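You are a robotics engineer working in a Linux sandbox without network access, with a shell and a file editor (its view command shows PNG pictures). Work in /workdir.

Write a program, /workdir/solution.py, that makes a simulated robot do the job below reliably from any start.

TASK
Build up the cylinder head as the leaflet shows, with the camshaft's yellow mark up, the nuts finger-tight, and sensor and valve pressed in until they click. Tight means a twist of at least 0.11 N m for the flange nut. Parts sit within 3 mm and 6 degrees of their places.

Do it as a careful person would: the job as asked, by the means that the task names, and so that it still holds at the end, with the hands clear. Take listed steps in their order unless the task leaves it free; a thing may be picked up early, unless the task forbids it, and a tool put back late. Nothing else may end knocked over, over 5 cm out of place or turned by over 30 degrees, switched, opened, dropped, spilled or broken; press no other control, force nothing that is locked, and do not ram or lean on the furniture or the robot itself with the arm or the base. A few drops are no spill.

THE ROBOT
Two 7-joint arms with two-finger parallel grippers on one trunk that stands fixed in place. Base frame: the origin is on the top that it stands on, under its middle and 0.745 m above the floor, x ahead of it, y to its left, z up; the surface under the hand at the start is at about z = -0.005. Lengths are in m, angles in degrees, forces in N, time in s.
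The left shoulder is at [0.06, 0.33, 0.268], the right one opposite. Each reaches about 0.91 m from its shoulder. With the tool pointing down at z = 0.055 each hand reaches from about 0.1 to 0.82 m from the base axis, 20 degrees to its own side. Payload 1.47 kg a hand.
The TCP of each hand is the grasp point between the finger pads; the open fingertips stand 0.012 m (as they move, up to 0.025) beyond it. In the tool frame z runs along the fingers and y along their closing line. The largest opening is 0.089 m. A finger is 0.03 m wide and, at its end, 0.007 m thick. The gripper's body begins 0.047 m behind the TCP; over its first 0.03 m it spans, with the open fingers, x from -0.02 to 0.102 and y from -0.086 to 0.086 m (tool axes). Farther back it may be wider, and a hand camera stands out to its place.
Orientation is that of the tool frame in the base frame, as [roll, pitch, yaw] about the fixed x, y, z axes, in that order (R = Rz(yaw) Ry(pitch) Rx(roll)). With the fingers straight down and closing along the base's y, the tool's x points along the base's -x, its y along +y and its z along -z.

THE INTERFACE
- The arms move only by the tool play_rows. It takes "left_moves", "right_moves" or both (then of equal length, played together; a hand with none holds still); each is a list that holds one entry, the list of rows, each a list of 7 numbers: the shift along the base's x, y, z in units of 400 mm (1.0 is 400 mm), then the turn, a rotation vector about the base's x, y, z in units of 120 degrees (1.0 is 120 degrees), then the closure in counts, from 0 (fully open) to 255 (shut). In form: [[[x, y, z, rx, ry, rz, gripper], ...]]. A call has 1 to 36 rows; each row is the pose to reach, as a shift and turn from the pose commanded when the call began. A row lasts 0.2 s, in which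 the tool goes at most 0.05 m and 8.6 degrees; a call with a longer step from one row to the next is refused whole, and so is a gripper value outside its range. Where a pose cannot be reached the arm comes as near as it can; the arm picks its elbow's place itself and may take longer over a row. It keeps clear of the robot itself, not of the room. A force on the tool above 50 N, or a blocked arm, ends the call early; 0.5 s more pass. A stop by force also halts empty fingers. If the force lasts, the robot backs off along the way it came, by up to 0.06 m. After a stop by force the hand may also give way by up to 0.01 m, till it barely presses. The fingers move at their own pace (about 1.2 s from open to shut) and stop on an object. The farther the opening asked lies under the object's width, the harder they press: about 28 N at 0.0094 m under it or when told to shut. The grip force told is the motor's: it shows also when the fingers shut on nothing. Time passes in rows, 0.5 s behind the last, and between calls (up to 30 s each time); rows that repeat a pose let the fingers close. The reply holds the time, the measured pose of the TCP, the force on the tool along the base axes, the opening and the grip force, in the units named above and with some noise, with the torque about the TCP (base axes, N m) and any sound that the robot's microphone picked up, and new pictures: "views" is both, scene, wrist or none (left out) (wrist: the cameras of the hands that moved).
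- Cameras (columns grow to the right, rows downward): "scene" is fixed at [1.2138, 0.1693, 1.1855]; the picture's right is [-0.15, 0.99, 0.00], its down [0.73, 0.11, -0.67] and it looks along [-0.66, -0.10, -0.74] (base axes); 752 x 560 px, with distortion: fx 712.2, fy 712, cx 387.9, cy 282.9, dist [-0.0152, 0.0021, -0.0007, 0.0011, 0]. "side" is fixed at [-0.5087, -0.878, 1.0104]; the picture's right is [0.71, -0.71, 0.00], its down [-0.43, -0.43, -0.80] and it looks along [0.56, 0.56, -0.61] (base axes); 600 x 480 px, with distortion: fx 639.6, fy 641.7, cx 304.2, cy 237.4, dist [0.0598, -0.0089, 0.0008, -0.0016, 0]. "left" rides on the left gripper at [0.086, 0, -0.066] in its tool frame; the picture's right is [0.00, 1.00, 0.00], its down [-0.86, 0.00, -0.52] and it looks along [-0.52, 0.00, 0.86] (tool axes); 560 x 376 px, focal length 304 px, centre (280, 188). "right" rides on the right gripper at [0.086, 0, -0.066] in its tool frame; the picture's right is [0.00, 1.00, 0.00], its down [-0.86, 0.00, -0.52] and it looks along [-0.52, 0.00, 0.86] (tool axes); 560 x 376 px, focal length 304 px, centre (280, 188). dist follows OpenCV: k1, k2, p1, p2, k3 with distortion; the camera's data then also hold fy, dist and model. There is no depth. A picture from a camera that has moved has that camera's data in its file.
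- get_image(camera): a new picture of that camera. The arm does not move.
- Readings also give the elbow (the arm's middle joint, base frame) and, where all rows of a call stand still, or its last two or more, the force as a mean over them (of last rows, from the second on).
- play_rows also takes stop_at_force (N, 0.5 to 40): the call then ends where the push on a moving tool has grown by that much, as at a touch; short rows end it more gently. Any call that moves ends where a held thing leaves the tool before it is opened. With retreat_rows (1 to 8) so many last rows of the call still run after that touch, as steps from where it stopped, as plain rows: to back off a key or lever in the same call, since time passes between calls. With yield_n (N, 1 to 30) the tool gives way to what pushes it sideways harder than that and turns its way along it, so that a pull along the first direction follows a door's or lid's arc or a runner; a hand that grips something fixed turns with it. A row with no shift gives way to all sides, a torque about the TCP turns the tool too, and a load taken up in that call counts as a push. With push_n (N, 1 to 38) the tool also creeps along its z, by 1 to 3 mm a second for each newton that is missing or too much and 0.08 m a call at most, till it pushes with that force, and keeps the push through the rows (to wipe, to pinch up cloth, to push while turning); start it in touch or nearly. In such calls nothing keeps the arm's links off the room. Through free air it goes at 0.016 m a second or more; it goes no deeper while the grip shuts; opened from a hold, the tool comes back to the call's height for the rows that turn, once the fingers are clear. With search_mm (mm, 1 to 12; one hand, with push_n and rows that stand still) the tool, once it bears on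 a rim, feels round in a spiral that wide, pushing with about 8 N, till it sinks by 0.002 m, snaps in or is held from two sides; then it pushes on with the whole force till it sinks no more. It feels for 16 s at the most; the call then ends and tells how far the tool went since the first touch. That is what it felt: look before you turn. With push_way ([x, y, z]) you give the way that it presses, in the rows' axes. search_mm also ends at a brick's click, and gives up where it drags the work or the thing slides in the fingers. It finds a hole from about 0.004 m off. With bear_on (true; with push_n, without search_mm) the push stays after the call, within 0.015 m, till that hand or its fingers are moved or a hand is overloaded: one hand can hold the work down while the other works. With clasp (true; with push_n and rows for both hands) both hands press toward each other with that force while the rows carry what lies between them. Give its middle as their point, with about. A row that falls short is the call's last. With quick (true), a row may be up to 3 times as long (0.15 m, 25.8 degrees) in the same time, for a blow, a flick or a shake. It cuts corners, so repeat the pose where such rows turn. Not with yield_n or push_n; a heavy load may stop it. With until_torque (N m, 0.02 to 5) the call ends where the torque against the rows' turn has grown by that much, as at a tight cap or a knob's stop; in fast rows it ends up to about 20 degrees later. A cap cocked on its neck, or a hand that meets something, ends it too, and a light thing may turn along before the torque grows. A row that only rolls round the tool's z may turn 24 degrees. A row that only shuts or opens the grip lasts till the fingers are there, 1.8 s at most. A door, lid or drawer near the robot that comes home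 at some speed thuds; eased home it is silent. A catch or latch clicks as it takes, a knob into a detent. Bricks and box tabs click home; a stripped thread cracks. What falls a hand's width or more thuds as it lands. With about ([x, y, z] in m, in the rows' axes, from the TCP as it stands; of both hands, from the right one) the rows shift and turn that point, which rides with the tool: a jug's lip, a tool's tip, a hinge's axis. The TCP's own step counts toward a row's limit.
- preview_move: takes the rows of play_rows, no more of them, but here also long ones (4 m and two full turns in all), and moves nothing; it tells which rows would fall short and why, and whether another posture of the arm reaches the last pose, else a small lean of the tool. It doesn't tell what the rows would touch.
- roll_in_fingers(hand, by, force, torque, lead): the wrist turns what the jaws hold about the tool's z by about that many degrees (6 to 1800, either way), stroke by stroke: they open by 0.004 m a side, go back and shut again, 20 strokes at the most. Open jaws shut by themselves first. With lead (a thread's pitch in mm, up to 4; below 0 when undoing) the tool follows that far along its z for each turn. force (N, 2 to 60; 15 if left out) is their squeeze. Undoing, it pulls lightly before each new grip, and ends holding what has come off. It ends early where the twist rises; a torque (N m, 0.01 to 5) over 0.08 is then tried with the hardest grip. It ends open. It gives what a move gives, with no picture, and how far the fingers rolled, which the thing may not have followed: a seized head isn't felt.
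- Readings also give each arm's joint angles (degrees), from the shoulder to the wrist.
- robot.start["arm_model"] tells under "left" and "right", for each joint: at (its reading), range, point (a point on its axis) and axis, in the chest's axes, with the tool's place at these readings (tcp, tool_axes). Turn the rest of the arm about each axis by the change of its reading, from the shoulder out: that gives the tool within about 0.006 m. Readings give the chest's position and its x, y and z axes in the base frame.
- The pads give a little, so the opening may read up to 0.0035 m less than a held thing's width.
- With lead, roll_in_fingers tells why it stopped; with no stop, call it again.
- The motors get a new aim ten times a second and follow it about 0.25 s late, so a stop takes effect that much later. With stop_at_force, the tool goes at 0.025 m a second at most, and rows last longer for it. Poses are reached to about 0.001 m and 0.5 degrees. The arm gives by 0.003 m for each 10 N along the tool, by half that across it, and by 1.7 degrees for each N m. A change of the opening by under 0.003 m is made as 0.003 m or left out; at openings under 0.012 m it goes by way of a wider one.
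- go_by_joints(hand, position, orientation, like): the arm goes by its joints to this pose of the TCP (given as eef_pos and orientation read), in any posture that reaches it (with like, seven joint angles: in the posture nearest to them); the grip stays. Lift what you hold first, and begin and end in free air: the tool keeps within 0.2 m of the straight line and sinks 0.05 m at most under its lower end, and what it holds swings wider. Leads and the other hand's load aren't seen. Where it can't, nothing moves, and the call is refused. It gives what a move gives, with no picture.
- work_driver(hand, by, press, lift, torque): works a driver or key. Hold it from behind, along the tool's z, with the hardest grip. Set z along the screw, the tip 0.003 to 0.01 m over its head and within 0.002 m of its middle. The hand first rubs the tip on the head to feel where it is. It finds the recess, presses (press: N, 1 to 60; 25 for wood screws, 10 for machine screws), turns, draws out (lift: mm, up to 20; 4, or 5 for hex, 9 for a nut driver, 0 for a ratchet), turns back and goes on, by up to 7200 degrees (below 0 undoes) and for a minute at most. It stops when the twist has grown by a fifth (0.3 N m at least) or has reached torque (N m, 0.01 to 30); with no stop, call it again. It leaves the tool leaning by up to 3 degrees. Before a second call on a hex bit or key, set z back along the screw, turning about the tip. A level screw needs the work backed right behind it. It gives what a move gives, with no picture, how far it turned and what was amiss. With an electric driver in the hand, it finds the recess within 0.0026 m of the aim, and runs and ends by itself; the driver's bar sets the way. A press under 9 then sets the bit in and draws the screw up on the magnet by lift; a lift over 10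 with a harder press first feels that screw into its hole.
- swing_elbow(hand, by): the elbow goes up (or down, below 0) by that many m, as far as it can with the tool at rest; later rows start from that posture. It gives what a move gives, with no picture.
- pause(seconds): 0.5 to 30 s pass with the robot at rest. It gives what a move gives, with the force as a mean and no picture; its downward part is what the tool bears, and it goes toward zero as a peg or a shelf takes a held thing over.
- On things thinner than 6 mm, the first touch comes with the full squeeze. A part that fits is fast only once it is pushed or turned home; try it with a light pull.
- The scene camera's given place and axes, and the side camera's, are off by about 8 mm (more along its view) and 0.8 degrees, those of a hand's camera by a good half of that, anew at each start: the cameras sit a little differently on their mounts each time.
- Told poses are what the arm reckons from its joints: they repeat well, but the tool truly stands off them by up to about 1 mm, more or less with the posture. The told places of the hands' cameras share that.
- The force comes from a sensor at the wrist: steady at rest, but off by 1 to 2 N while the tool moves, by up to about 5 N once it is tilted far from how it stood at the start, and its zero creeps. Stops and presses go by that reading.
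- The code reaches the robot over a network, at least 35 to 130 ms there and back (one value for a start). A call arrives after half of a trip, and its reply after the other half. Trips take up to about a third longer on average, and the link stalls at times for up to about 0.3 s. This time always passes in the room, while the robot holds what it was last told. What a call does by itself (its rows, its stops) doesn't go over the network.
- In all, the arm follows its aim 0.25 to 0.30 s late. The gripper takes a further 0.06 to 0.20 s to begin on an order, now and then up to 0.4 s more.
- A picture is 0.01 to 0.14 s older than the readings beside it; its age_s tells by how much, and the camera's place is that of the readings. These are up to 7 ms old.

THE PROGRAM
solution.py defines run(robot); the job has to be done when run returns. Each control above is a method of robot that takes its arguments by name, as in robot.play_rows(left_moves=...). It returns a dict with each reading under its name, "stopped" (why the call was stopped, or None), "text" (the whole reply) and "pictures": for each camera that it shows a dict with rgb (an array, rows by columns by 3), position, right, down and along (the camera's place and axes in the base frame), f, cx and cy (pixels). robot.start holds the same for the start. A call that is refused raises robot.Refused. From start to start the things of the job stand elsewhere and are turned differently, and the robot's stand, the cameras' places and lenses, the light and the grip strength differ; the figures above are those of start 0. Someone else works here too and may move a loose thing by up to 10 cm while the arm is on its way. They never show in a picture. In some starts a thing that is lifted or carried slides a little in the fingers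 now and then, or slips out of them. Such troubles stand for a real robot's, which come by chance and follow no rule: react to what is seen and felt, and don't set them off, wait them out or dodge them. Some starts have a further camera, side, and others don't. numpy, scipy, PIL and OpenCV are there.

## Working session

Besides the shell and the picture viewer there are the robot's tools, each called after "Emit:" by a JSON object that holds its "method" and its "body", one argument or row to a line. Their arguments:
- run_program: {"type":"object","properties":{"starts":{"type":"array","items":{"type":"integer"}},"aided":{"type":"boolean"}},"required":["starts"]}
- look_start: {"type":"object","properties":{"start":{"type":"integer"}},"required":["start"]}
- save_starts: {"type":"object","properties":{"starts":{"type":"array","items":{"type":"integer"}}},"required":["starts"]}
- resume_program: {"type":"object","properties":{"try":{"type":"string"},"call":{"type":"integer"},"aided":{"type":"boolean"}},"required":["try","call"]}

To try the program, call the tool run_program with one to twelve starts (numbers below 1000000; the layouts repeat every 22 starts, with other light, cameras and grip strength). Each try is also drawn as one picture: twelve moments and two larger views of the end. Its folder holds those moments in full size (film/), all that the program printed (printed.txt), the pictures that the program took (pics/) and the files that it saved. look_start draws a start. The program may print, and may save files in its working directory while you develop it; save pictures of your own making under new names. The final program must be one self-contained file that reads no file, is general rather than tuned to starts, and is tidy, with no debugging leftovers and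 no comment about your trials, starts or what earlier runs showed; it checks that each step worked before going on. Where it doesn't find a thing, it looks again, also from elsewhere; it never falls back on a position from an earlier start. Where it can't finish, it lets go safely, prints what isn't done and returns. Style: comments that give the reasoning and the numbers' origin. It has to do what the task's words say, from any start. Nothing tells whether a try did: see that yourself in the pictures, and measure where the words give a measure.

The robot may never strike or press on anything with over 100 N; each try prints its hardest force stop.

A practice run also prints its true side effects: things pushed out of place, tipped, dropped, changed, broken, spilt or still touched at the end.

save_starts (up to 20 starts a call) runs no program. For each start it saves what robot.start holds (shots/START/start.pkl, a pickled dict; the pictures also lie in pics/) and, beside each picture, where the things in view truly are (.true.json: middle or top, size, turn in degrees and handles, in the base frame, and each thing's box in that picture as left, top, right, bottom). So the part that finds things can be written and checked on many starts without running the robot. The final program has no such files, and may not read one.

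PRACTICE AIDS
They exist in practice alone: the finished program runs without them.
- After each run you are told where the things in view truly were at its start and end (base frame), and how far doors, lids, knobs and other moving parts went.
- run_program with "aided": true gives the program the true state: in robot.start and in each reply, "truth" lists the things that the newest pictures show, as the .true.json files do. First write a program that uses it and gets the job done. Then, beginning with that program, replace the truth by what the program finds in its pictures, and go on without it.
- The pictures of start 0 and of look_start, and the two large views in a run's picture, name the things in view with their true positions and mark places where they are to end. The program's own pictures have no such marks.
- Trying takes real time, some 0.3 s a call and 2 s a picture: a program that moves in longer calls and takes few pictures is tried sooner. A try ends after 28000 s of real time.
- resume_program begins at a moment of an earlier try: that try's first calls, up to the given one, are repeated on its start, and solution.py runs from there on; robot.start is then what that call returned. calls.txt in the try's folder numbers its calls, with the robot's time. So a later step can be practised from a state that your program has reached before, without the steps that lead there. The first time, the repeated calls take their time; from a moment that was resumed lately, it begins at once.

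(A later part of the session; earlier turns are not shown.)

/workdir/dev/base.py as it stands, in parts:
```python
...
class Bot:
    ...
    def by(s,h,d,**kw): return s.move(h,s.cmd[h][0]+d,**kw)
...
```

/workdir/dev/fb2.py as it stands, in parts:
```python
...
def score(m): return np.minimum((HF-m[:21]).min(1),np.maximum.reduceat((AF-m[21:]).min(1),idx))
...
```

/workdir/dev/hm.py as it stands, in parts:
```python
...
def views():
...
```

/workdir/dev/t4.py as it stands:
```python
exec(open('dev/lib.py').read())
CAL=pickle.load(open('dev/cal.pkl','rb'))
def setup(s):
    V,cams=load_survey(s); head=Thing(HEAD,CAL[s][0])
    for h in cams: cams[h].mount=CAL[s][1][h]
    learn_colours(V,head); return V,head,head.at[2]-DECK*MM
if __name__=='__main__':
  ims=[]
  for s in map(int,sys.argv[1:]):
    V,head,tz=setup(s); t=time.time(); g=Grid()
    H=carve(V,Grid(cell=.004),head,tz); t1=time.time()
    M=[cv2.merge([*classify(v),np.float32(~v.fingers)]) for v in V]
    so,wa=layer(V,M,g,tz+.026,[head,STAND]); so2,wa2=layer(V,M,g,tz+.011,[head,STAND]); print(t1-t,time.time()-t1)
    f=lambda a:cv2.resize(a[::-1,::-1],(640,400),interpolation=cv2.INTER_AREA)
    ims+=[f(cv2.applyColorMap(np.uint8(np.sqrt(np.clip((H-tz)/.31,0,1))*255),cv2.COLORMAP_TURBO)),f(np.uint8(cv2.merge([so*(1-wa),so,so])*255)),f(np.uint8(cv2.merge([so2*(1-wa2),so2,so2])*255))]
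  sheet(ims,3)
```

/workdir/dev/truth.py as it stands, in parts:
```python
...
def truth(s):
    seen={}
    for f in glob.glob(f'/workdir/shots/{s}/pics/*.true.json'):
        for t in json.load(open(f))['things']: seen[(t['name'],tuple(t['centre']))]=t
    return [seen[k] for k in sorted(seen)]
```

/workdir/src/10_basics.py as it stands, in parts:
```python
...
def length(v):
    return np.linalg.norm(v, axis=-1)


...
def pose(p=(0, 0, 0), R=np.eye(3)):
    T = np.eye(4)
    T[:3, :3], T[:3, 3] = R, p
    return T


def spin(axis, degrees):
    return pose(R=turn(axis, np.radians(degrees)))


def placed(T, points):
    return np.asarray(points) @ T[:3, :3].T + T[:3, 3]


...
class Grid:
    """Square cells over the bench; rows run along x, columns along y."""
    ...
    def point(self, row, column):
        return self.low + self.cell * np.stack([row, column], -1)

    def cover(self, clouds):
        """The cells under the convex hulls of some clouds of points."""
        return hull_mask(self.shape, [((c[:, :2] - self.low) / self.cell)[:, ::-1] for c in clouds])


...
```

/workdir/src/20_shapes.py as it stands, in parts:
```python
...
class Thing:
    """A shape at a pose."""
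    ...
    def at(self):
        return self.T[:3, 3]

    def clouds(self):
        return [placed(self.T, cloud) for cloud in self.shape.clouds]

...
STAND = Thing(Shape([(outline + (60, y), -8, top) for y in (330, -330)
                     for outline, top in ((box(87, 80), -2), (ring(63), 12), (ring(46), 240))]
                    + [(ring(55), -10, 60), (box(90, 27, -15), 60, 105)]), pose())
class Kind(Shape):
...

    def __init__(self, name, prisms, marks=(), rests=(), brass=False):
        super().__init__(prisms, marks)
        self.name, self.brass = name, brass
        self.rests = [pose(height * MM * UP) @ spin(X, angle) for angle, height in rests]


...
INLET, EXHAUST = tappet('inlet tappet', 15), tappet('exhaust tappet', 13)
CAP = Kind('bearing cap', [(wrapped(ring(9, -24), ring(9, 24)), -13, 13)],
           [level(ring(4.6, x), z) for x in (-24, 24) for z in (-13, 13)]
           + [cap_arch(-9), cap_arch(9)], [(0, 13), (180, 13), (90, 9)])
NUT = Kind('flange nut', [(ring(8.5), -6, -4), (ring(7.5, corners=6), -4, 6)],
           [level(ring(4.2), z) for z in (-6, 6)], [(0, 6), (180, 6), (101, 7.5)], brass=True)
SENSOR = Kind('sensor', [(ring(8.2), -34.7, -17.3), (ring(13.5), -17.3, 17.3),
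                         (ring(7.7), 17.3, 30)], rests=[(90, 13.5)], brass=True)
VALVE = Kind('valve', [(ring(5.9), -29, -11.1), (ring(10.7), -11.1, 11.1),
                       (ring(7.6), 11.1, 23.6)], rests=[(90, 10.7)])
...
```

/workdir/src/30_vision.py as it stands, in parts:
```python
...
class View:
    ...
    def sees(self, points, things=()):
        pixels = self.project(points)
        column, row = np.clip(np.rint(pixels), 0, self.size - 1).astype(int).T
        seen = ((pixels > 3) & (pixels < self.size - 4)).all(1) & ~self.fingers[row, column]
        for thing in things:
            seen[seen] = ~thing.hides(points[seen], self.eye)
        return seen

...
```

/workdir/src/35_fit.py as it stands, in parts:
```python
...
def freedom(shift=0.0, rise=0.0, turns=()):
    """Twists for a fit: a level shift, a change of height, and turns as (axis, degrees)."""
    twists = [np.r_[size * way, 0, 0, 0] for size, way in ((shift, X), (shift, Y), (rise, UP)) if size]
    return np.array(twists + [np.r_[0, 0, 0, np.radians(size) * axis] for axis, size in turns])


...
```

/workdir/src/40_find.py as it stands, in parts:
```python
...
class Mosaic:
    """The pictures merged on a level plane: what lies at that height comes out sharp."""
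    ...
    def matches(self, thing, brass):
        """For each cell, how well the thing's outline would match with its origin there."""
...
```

View /workdir/v/m.png

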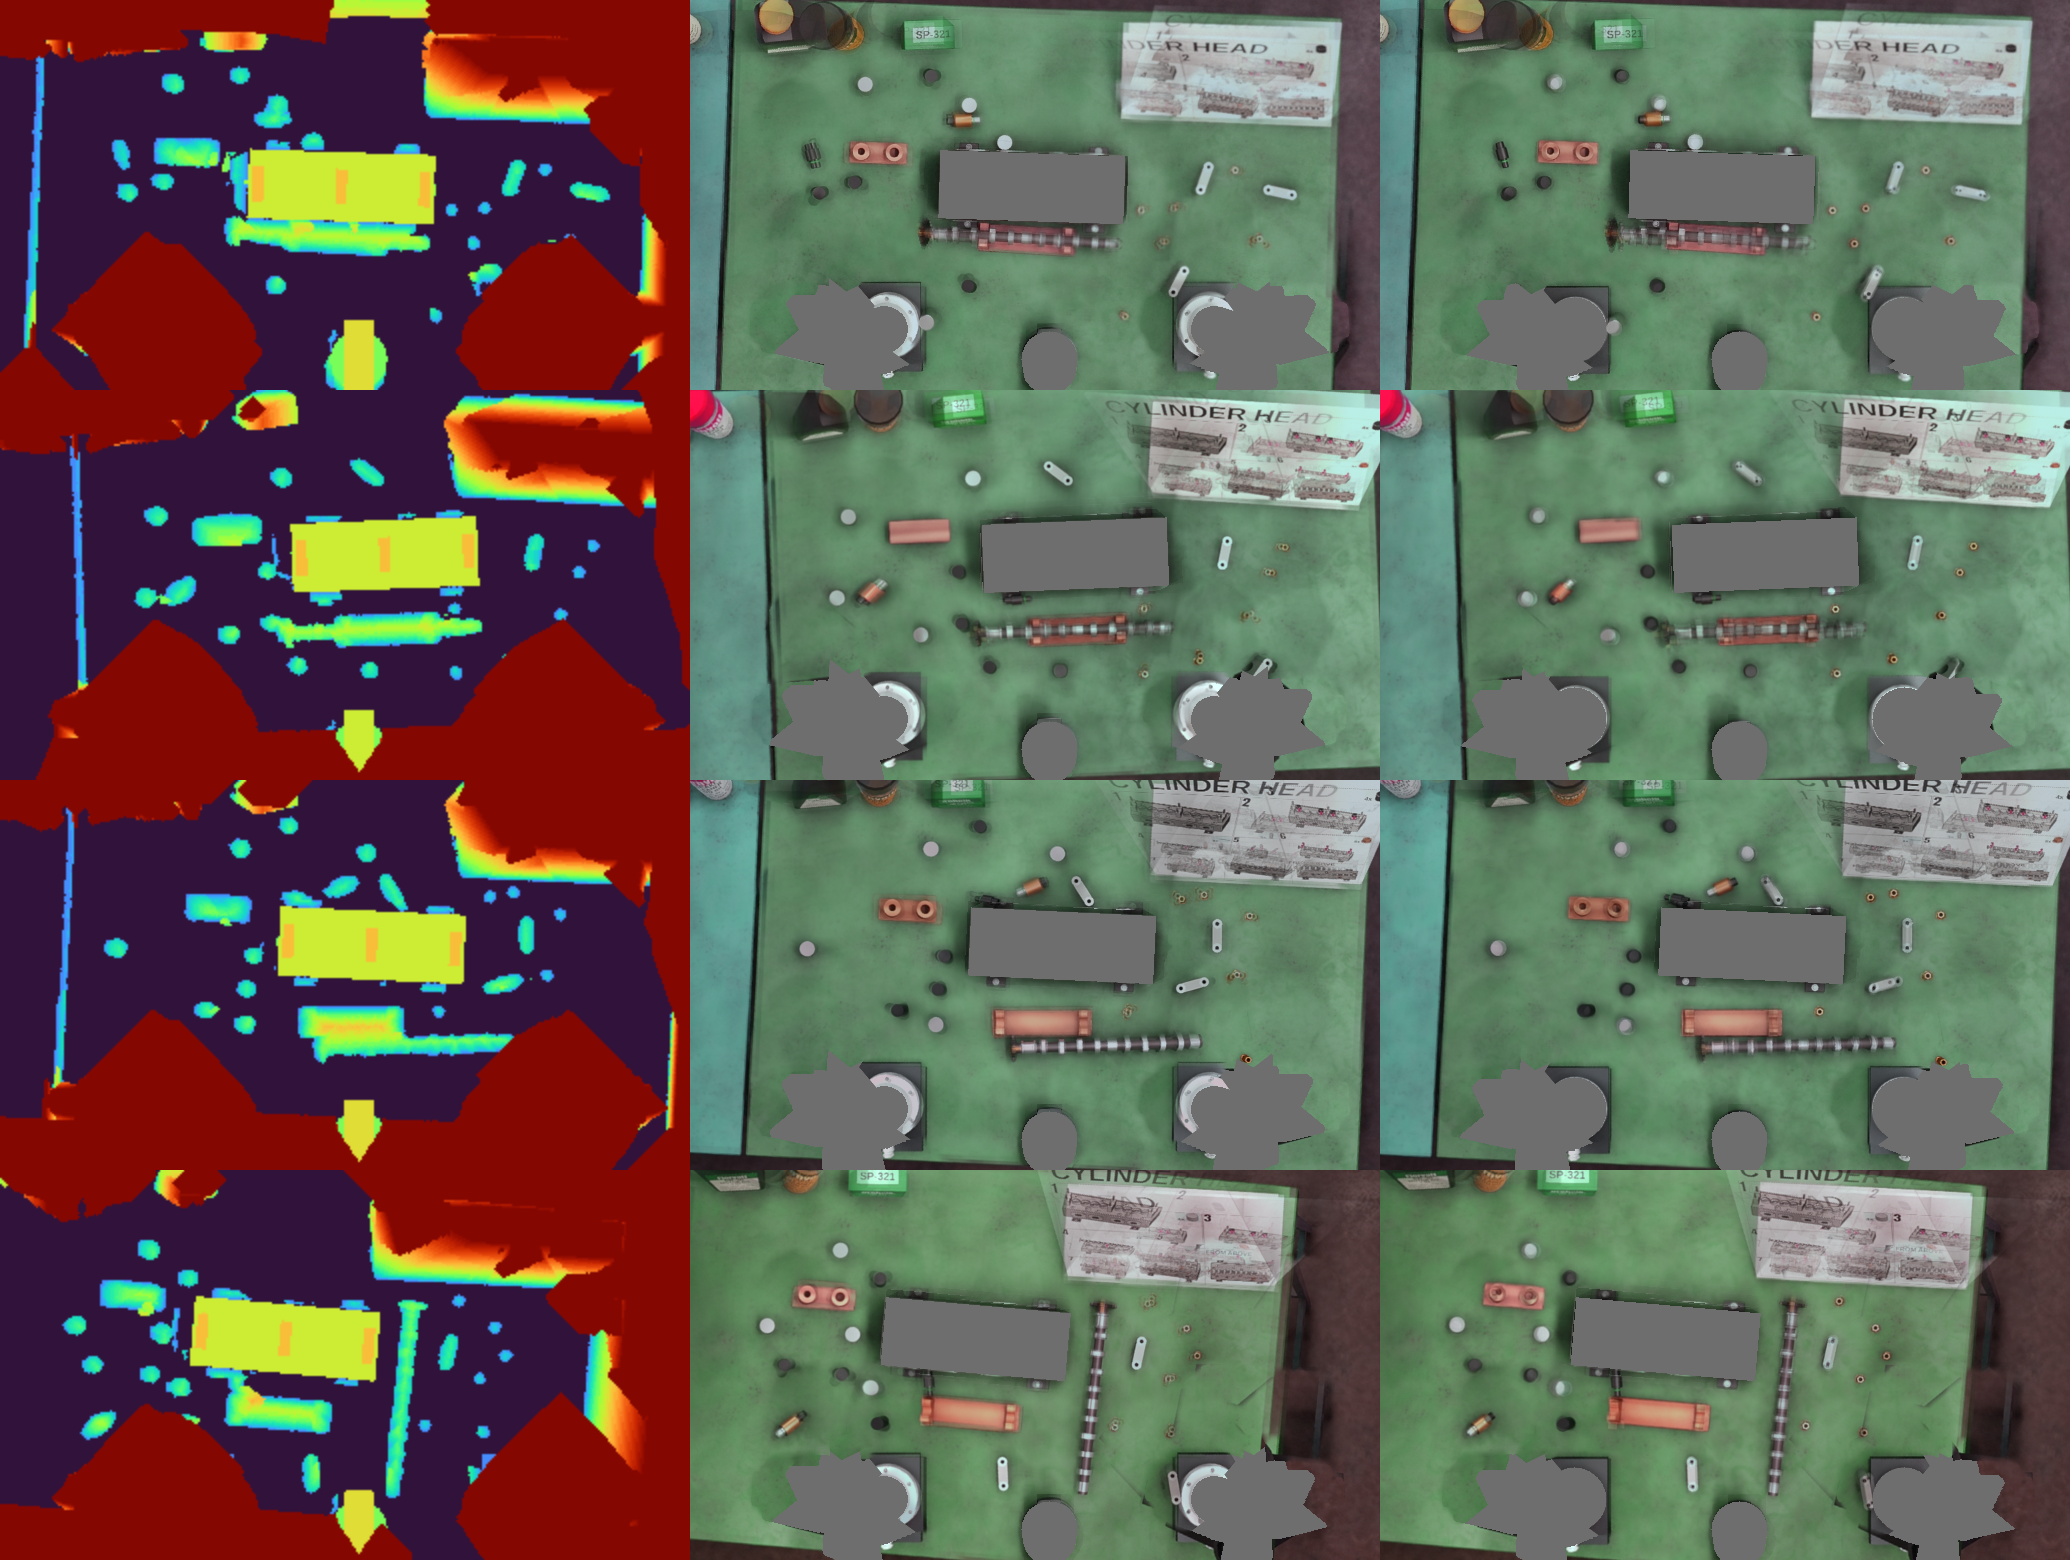

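```bash
cd /workdir && cat > src/45_parts.py <<'E'
def best_views(thing, views, fixtures, count):
    """The views that show most of a thing, from nearest by."""
    points = np.array([cloud.mean(0) for cloud in thing.clouds()])
    points = np.r_[points, placed(thing.T, thing.shape.corners[::11])]
    worth = [view.sees(points, fixtures).mean()**2 / length(view.eye - thing.at) for view in views]
    return [views[k] for k in np.argsort(worth)[::-1][:count] if worth[k] > 0]


def peaks(score, least, count):
    rows, columns = np.nonzero((score == ndimage.maximum_filter(score, 9)) & (score > least))
    return sorted(zip(rows, columns), key=lambda cell: -score[cell])[:count]


def find_parts(views, grid, floor, fixtures):
    """The small parts that lie on a level surface, the surest first."""
    mosaics = {z: Mosaic(views, grid, floor + z, fixtures) for z in (0.011, 0.026)}
    guesses = []
    for kind in (INLET, EXHAUST, CAP, NUT, SENSOR, VALVE):
        for rest in kind.rests:
            on_end = abs(rest[2, 2]) > 0.9
            mosaic = mosaics[0.026 if on_end and kind is not NUT else 0.011]
            yaws = [0] if on_end and kind is not CAP else range(0, 180 if on_end else 360, 15)
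            scores = np.array([mosaic.matches(Thing(kind, spin(UP, yaw) @ rest), kind.brass)
                               for yaw in yaws])
            top = scores.max(0)
            for cell, flip in itertools.product(peaks(top, 0.15, 14), [0] if on_end else [0, 180]):
                yaw = yaws[scores[:, cell[0], cell[1]].argmax()] + flip
                part = Thing(kind, pose([*grid.point(*cell), floor]) @ spin(UP, yaw) @ rest)
                seen_in = best_views(part, views, fixtures, 3)
                share, visible = fit(part, seen_in, freedom(0.004, 0, [(UP, kind.play)]), fixtures)
                scale = sum(1 / length(view.eye - part.at) for view in seen_in) or 1
                part.info = (share, top[cell], visible / scale)
                guesses.append(((share - 0.3) * np.sqrt(visible / scale) * top[cell], part))
    found = []
    for evidence, part in sorted(guesses, key=lambda guess: -guess[0]):
        part.evidence = evidence
        cells = grid.cover(part.clouds())
        if evidence > 0 and not any((cells & taken).sum() > 0.2 * min(cells.sum(), taken.sum())
                                    for _, taken in found):
            found.append((part, cells))
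    return [part for part, _ in found], guesses


E
python - <<'E'
s=open('/workdir/src/20_shapes.py').read()
s=s.replace("rests=(), brass=False):","rests=(), brass=False, play=10):").replace("self.name, self.brass = name, brass","self.name, self.brass, self.play = name, brass, play").replace("(101, 7.5)], brass=True)","(101, 7.5)], True, 30)")
open('/workdir/src/20_shapes.py','w').write(s)
E
cat > dev/t7.py <<'E'
__name__='x'
exec(open('dev/t4.py').read())
for s in map(int,sys.argv[1:]):
    V,head,tz=setup(s); t=time.time(); g=Grid((-.06,-.66),(.72,.72))
    P,G=find_parts(V,g,tz,[head,STAND]); print('start',s,time.time()-t,len(G))
    T=[t for t in truth(s) if t['name']!='camshaft']
    for p in P[:27]:
        t=min(T,key=lambda t:length(p.at-t['centre'])); d=length(p.at-t['centre'])
        alt=[(e,q) for e,q in G if q is not p and length(q.at-p.at)<.012]; e,q=max(alt,key=lambda a:a[0]) if alt else (0,p)
        print(f'{p.shape.name:15s}{p.T[2,2]:5.1f}',p.at.round(3),np.round(p.info,2),round(p.evidence,2),'|',q.shape.name[:7],round(q.T[2,2]),round(e,2),'|',(t['name'],round(d*1000,1)) if d<.015 else '')
E
python dev/t7.py 6 12
```

```text
start 6 14.794016122817993 280
inlet tappet     1.0 [0.229 0.258 0.012] [ 0.71  0.83 53.76] 2.49 | inlet t -1 1.27 | ('inlet tappet', np.float64(1.0))
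inlet tappet     1.0 [0.465 0.402 0.012] [ 0.69  0.86 53.08] 2.47 | inlet t -1 1.42 | ('inlet tappet', np.float64(0.8))
inlet tappet     1.0 [0.303 0.425 0.012] [ 0.68  0.86 54.34] 2.4 | inlet t -1 1.35 | ('inlet tappet', np.float64(0.6))
exhaust tappet   1.0 [ 0.157 -0.022  0.012] [ 0.8   0.71 42.97] 2.32 | exhaust -1 1.74 | ('exhaust tappet', np.float64(1.0))
inlet tappet     1.0 [0.542 0.153 0.012] [ 0.64  0.82 54.47] 2.05 | inlet t -1 1.3 | ('inlet tappet', np.float64(1.0))
bearing cap     -1.0 [ 0.393 -0.351  0.012] [  0.54   0.71 122.17] 1.86 | bearing 1 1.8 | ('bearing cap', np.float64(1.1))
exhaust tappet   1.0 [0.356 0.183 0.012] [ 0.68  0.7  45.26] 1.78 | exhaust -1 1.42 | ('exhaust tappet', np.float64(0.6))
bearing cap     -1.0 [ 0.553 -0.017  0.012] [  0.51   0.7  122.79] 1.61 | bearing 1 1.23 | ('bearing cap', np.float64(1.4))
exhaust tappet   1.0 [0.252 0.176 0.012] [ 0.64  0.62 47.75] 1.45 | exhaust -1 1.17 | ('exhaust tappet', np.float64(0.6))
exhaust tappet   1.0 [0.165 0.12  0.012] [ 0.6   0.69 46.23] 1.42 | exhaust -1 1.39 | ('exhaust tappet', np.float64(0.7))
flange nut       1.0 [ 0.406 -0.467  0.005] [ 0.53  0.72 61.44] 1.28 | flange  -1 0.96 | 
flange nut       1.0 [ 0.281 -0.191  0.005] [ 0.58  0.52 61.3 ] 1.15 | flange  -1 0.88 | 
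flange nut       1.0 [ 0.354 -0.44   0.005] [ 0.53  0.63 60.18] 1.14 | flange  -1 1.07 | ('flange nut', np.float64(1.8))
flange nut       1.0 [ 0.181 -0.309  0.005] [ 0.53  0.66 52.43] 1.11 | flange  -1 0.95 | ('flange nut', np.float64(1.7))
sensor           0.0 [0.314 0.357 0.013] [ 0.51  0.5  96.89] 1.03 | sensor 0 0.79 | 
flange nut       1.0 [ 0.152 -0.194  0.005] [ 0.51  0.49 53.85] 0.74 | flange  -1 0.48 | ('flange nut', np.float64(1.2))
flange nut       1.0 [ 0.269 -0.404  0.005] [ 0.44  0.62 70.92] 0.73 | flange  -1 0.54 | ('flange nut', np.float64(1.3))
valve            0.0 [0.302 0.066 0.01 ] [ 0.4   0.46 72.22] 0.41 | valve 0 0.15 | 
bearing cap     -1.0 [ 0.491 -0.55   0.012] [  0.34   0.61 133.28] 0.29 | bearing 1 -0.16 | 
bearing cap      0.0 [ 0.51  -0.422  0.008] [  0.35   0.45 118.53] 0.26 | bearing 0 0.16 | 
bearing cap      0.0 [ 0.52  -0.272  0.008] [  0.36   0.36 118.63] 0.23 | bearing 0 0.21 | 
sensor           0.0 [ 0.242 -0.064  0.013] [ 0.36  0.29 82.83] 0.16 | valve 0 0.13 | 
exhaust tappet   0.0 [-0.012  0.277  0.012] [ 0.35  0.38 24.38] 0.1 | exhaust 0 -0.01 | 
flange nut      -0.2 [ 0.263 -0.143  0.007] [ 0.32  0.54 44.66] 0.05 | flange  -1 -0.03 | 
flange nut      -0.2 [0.215 0.036 0.007] [ 0.3   0.38 42.06] 0.0 | flange  0 -0.05 | 
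start 12 14.649203062057495 280
bearing cap     -1.0 [ 0.309 -0.286  0.009] [  0.66   0.89 135.69] 3.7 | bearing 1 3.31 | ('bearing cap', np.float64(1.1))
bearing cap     -1.0 [ 0.407 -0.335  0.009] [  0.65   0.88 121.78] 3.39 | bearing 1 3.18 | ('bearing cap', np.float64(1.3))
inlet tappet     1.0 [ 0.571 -0.017  0.009] [ 0.79  0.88 51.42] 3.12 | inlet t -1 2.05 | ('inlet tappet', np.float64(1.3))
inlet tappet     1.0 [0.23  0.227 0.009] [ 0.76  0.87 55.4 ] 2.96 | inlet t -1 1.93 | ('inlet tappet', np.float64(1.1))
inlet tappet     1.0 [0.381 0.484 0.009] [ 0.74  0.9  54.95] 2.95 | inlet t -1 1.97 | ('inlet tappet', np.float64(1.5))
inlet tappet     1.0 [0.581 0.236 0.009] [ 0.72  0.87 51.62] 2.66 | inlet t -1 1.67 | ('inlet tappet', np.float64(1.2))
bearing cap     -1.0 [ 0.496 -0.067  0.009] [  0.55   0.85 124.11] 2.35 | bearing 1 1.81 | ('bearing cap', np.float64(1.3))
flange nut       1.0 [ 0.154 -0.407  0.002] [ 0.67  0.7  68.45] 2.17 | flange  -1 0.99 | 
exhaust tappet   1.0 [0.367 0.21  0.009] [ 0.79  0.65 46.09] 2.16 | exhaust -1 1.6 | ('exhaust tappet', np.float64(1.3))
exhaust tappet   1.0 [0.3   0.224 0.009] [ 0.73  0.65 48.28] 1.95 | exhaust -1 1.59 | ('exhaust tappet', np.float64(1.1))
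flange nut       1.0 [ 0.485 -0.262  0.002] [ 0.62  0.75 55.89] 1.78 | flange  -1 1.36 | ('flange nut', np.float64(1.1))
flange nut       1.0 [ 0.255 -0.16   0.002] [ 0.65  0.65 57.14] 1.72 | flange  -1 1.14 | ('flange nut', np.float64(1.4))
exhaust tappet   1.0 [0.626 0.14  0.009] [ 0.69  0.63 46.58] 1.67 | exhaust -1 1.51 | ('exhaust tappet', np.float64(1.2))
flange nut       1.0 [ 0.493 -0.309  0.002] [ 0.61  0.69 60.38] 1.66 | flange  -1 1.1 | 
exhaust tappet   1.0 [0.258 0.305 0.009] [ 0.66  0.59 55.13] 1.58 | exhaust -1 1.3 | ('exhaust tappet', np.float64(1.1))
flange nut       1.0 [ 0.449 -0.403  0.002] [ 0.6   0.66 55.65] 1.48 | flange  -1 0.98 | ('flange nut', np.float64(1.2))
flange nut       1.0 [ 0.328 -0.376  0.002] [ 0.57  0.59 58.93] 1.22 | flange  -1 0.72 | ('flange nut', np.float64(1.5))
sensor           0.0 [0.505 0.033 0.01 ] [ 0.5   0.44 84.85] 0.79 | sensor 0 0.49 | 
bearing cap      0.0 [0.194 0.043 0.005] [  0.44   0.48 118.97] 0.75 | bearing 0 0.61 | 
inlet tappet     0.0 [ 0.191 -0.042  0.011] [ 0.51  0.45 58.6 ] 0.73 | exhaust 0 0.51 | 
bearing cap      0.0 [ 0.532 -0.417  0.005] [  0.41   0.41 124.45] 0.5 | bearing 0 0.46 | 
exhaust tappet   0.0 [ 0.191 -0.08   0.009] [ 0.43  0.39 54.01] 0.37 | exhaust 0 0.25 | 
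flange nut      -0.2 [0.442 0.257 0.004] [ 0.41  0.39 52.95] 0.32 | flange  0 -0.43 | 
bearing cap      0.0 [ 0.539 -0.239  0.005] [  0.37   0.39 118.39] 0.3 | bearing 0 0.05 | 
inlet tappet     0.0 [ 0.193 -0.001  0.011] [ 0.39  0.39 53.52] 0.27 | bearing 0 0.5 | 
bearing cap     -1.0 [ 0.513 -0.544  0.009] [  0.34   0.58 134.86] 0.27 | bearing 1 -0.19 | 
bearing cap      0.0 [ 0.523 -0.597  0.005] [  0.35   0.42 123.17] 0.24 | bearing 0 0.15 | 
```

```bash
cd /workdir; ls; ls src dev; wc -l src/*
```

```text
dev
pics
runs
shots
solution.py
src
start0
survey
v
dev:
ba.py
ba0.pkl
base.py
body.py
cal.pkl
fb2.py
fitbody.py
geo.py
hm.py
hm2.py
kin.py
last.sh
lib.py
mont.py
ortho.py
pr.sh
pv.pkl
t1.py
t2.py
t3.py
t4.py
t5.py
t6.py
t7.py
tk.py
truth.py
x1.py
x10.py
x11.py
x12.py
x13.py
x14.py
x15.py
x16.py
x2.py
x3.py
x4.py
x5.py
x6.py
x7.py
x8.py
x9.py

src:
10_basics.py
20_shapes.py
25_hand.py
30_vision.py
35_fit.py
40_find.py
45_parts.py
  120 src/10_basics.py
  142 src/20_shapes.py
   20 src/25_hand.py
  140 src/30_vision.py
   79 src/35_fit.py
  107 src/40_find.py
   43 src/45_parts.py
  651 total
Run 014 (call 209): close pictures of sensor/valve. Resume replay costs ~0.55x sim time the first time. Tappets are buckets (hollow underside) -> after a drop, which end is up matters.
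Sensor (mm along spigot dir): connector -30..-17.3 d15.5, body +-17.3 d27, spigot 17.3..34.7 d16.5; valve nipple -23.6..-11.1 d15.3, body +-11.1 d21.5, spigot ..29 d11.8; ring 4-5 mm from shoulder; spigots chamfered.
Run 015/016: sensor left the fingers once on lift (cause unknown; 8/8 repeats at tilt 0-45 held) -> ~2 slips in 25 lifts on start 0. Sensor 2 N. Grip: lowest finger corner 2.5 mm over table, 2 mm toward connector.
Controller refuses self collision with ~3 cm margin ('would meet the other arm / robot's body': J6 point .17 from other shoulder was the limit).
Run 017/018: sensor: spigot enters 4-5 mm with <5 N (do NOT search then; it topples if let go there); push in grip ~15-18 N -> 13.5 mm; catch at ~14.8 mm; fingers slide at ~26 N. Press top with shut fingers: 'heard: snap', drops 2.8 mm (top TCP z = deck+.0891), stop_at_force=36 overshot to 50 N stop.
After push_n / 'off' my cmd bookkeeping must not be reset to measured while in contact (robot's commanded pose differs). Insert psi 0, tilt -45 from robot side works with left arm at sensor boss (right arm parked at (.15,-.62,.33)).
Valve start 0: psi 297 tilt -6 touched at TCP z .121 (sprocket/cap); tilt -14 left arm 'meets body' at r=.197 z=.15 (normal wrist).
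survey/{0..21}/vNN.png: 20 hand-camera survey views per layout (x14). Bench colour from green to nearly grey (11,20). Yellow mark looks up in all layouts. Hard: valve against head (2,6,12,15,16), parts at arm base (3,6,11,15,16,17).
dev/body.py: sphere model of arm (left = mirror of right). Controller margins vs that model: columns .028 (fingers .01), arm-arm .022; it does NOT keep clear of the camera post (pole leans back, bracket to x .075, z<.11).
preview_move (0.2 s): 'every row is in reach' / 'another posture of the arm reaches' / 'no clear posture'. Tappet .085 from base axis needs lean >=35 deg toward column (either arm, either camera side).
```

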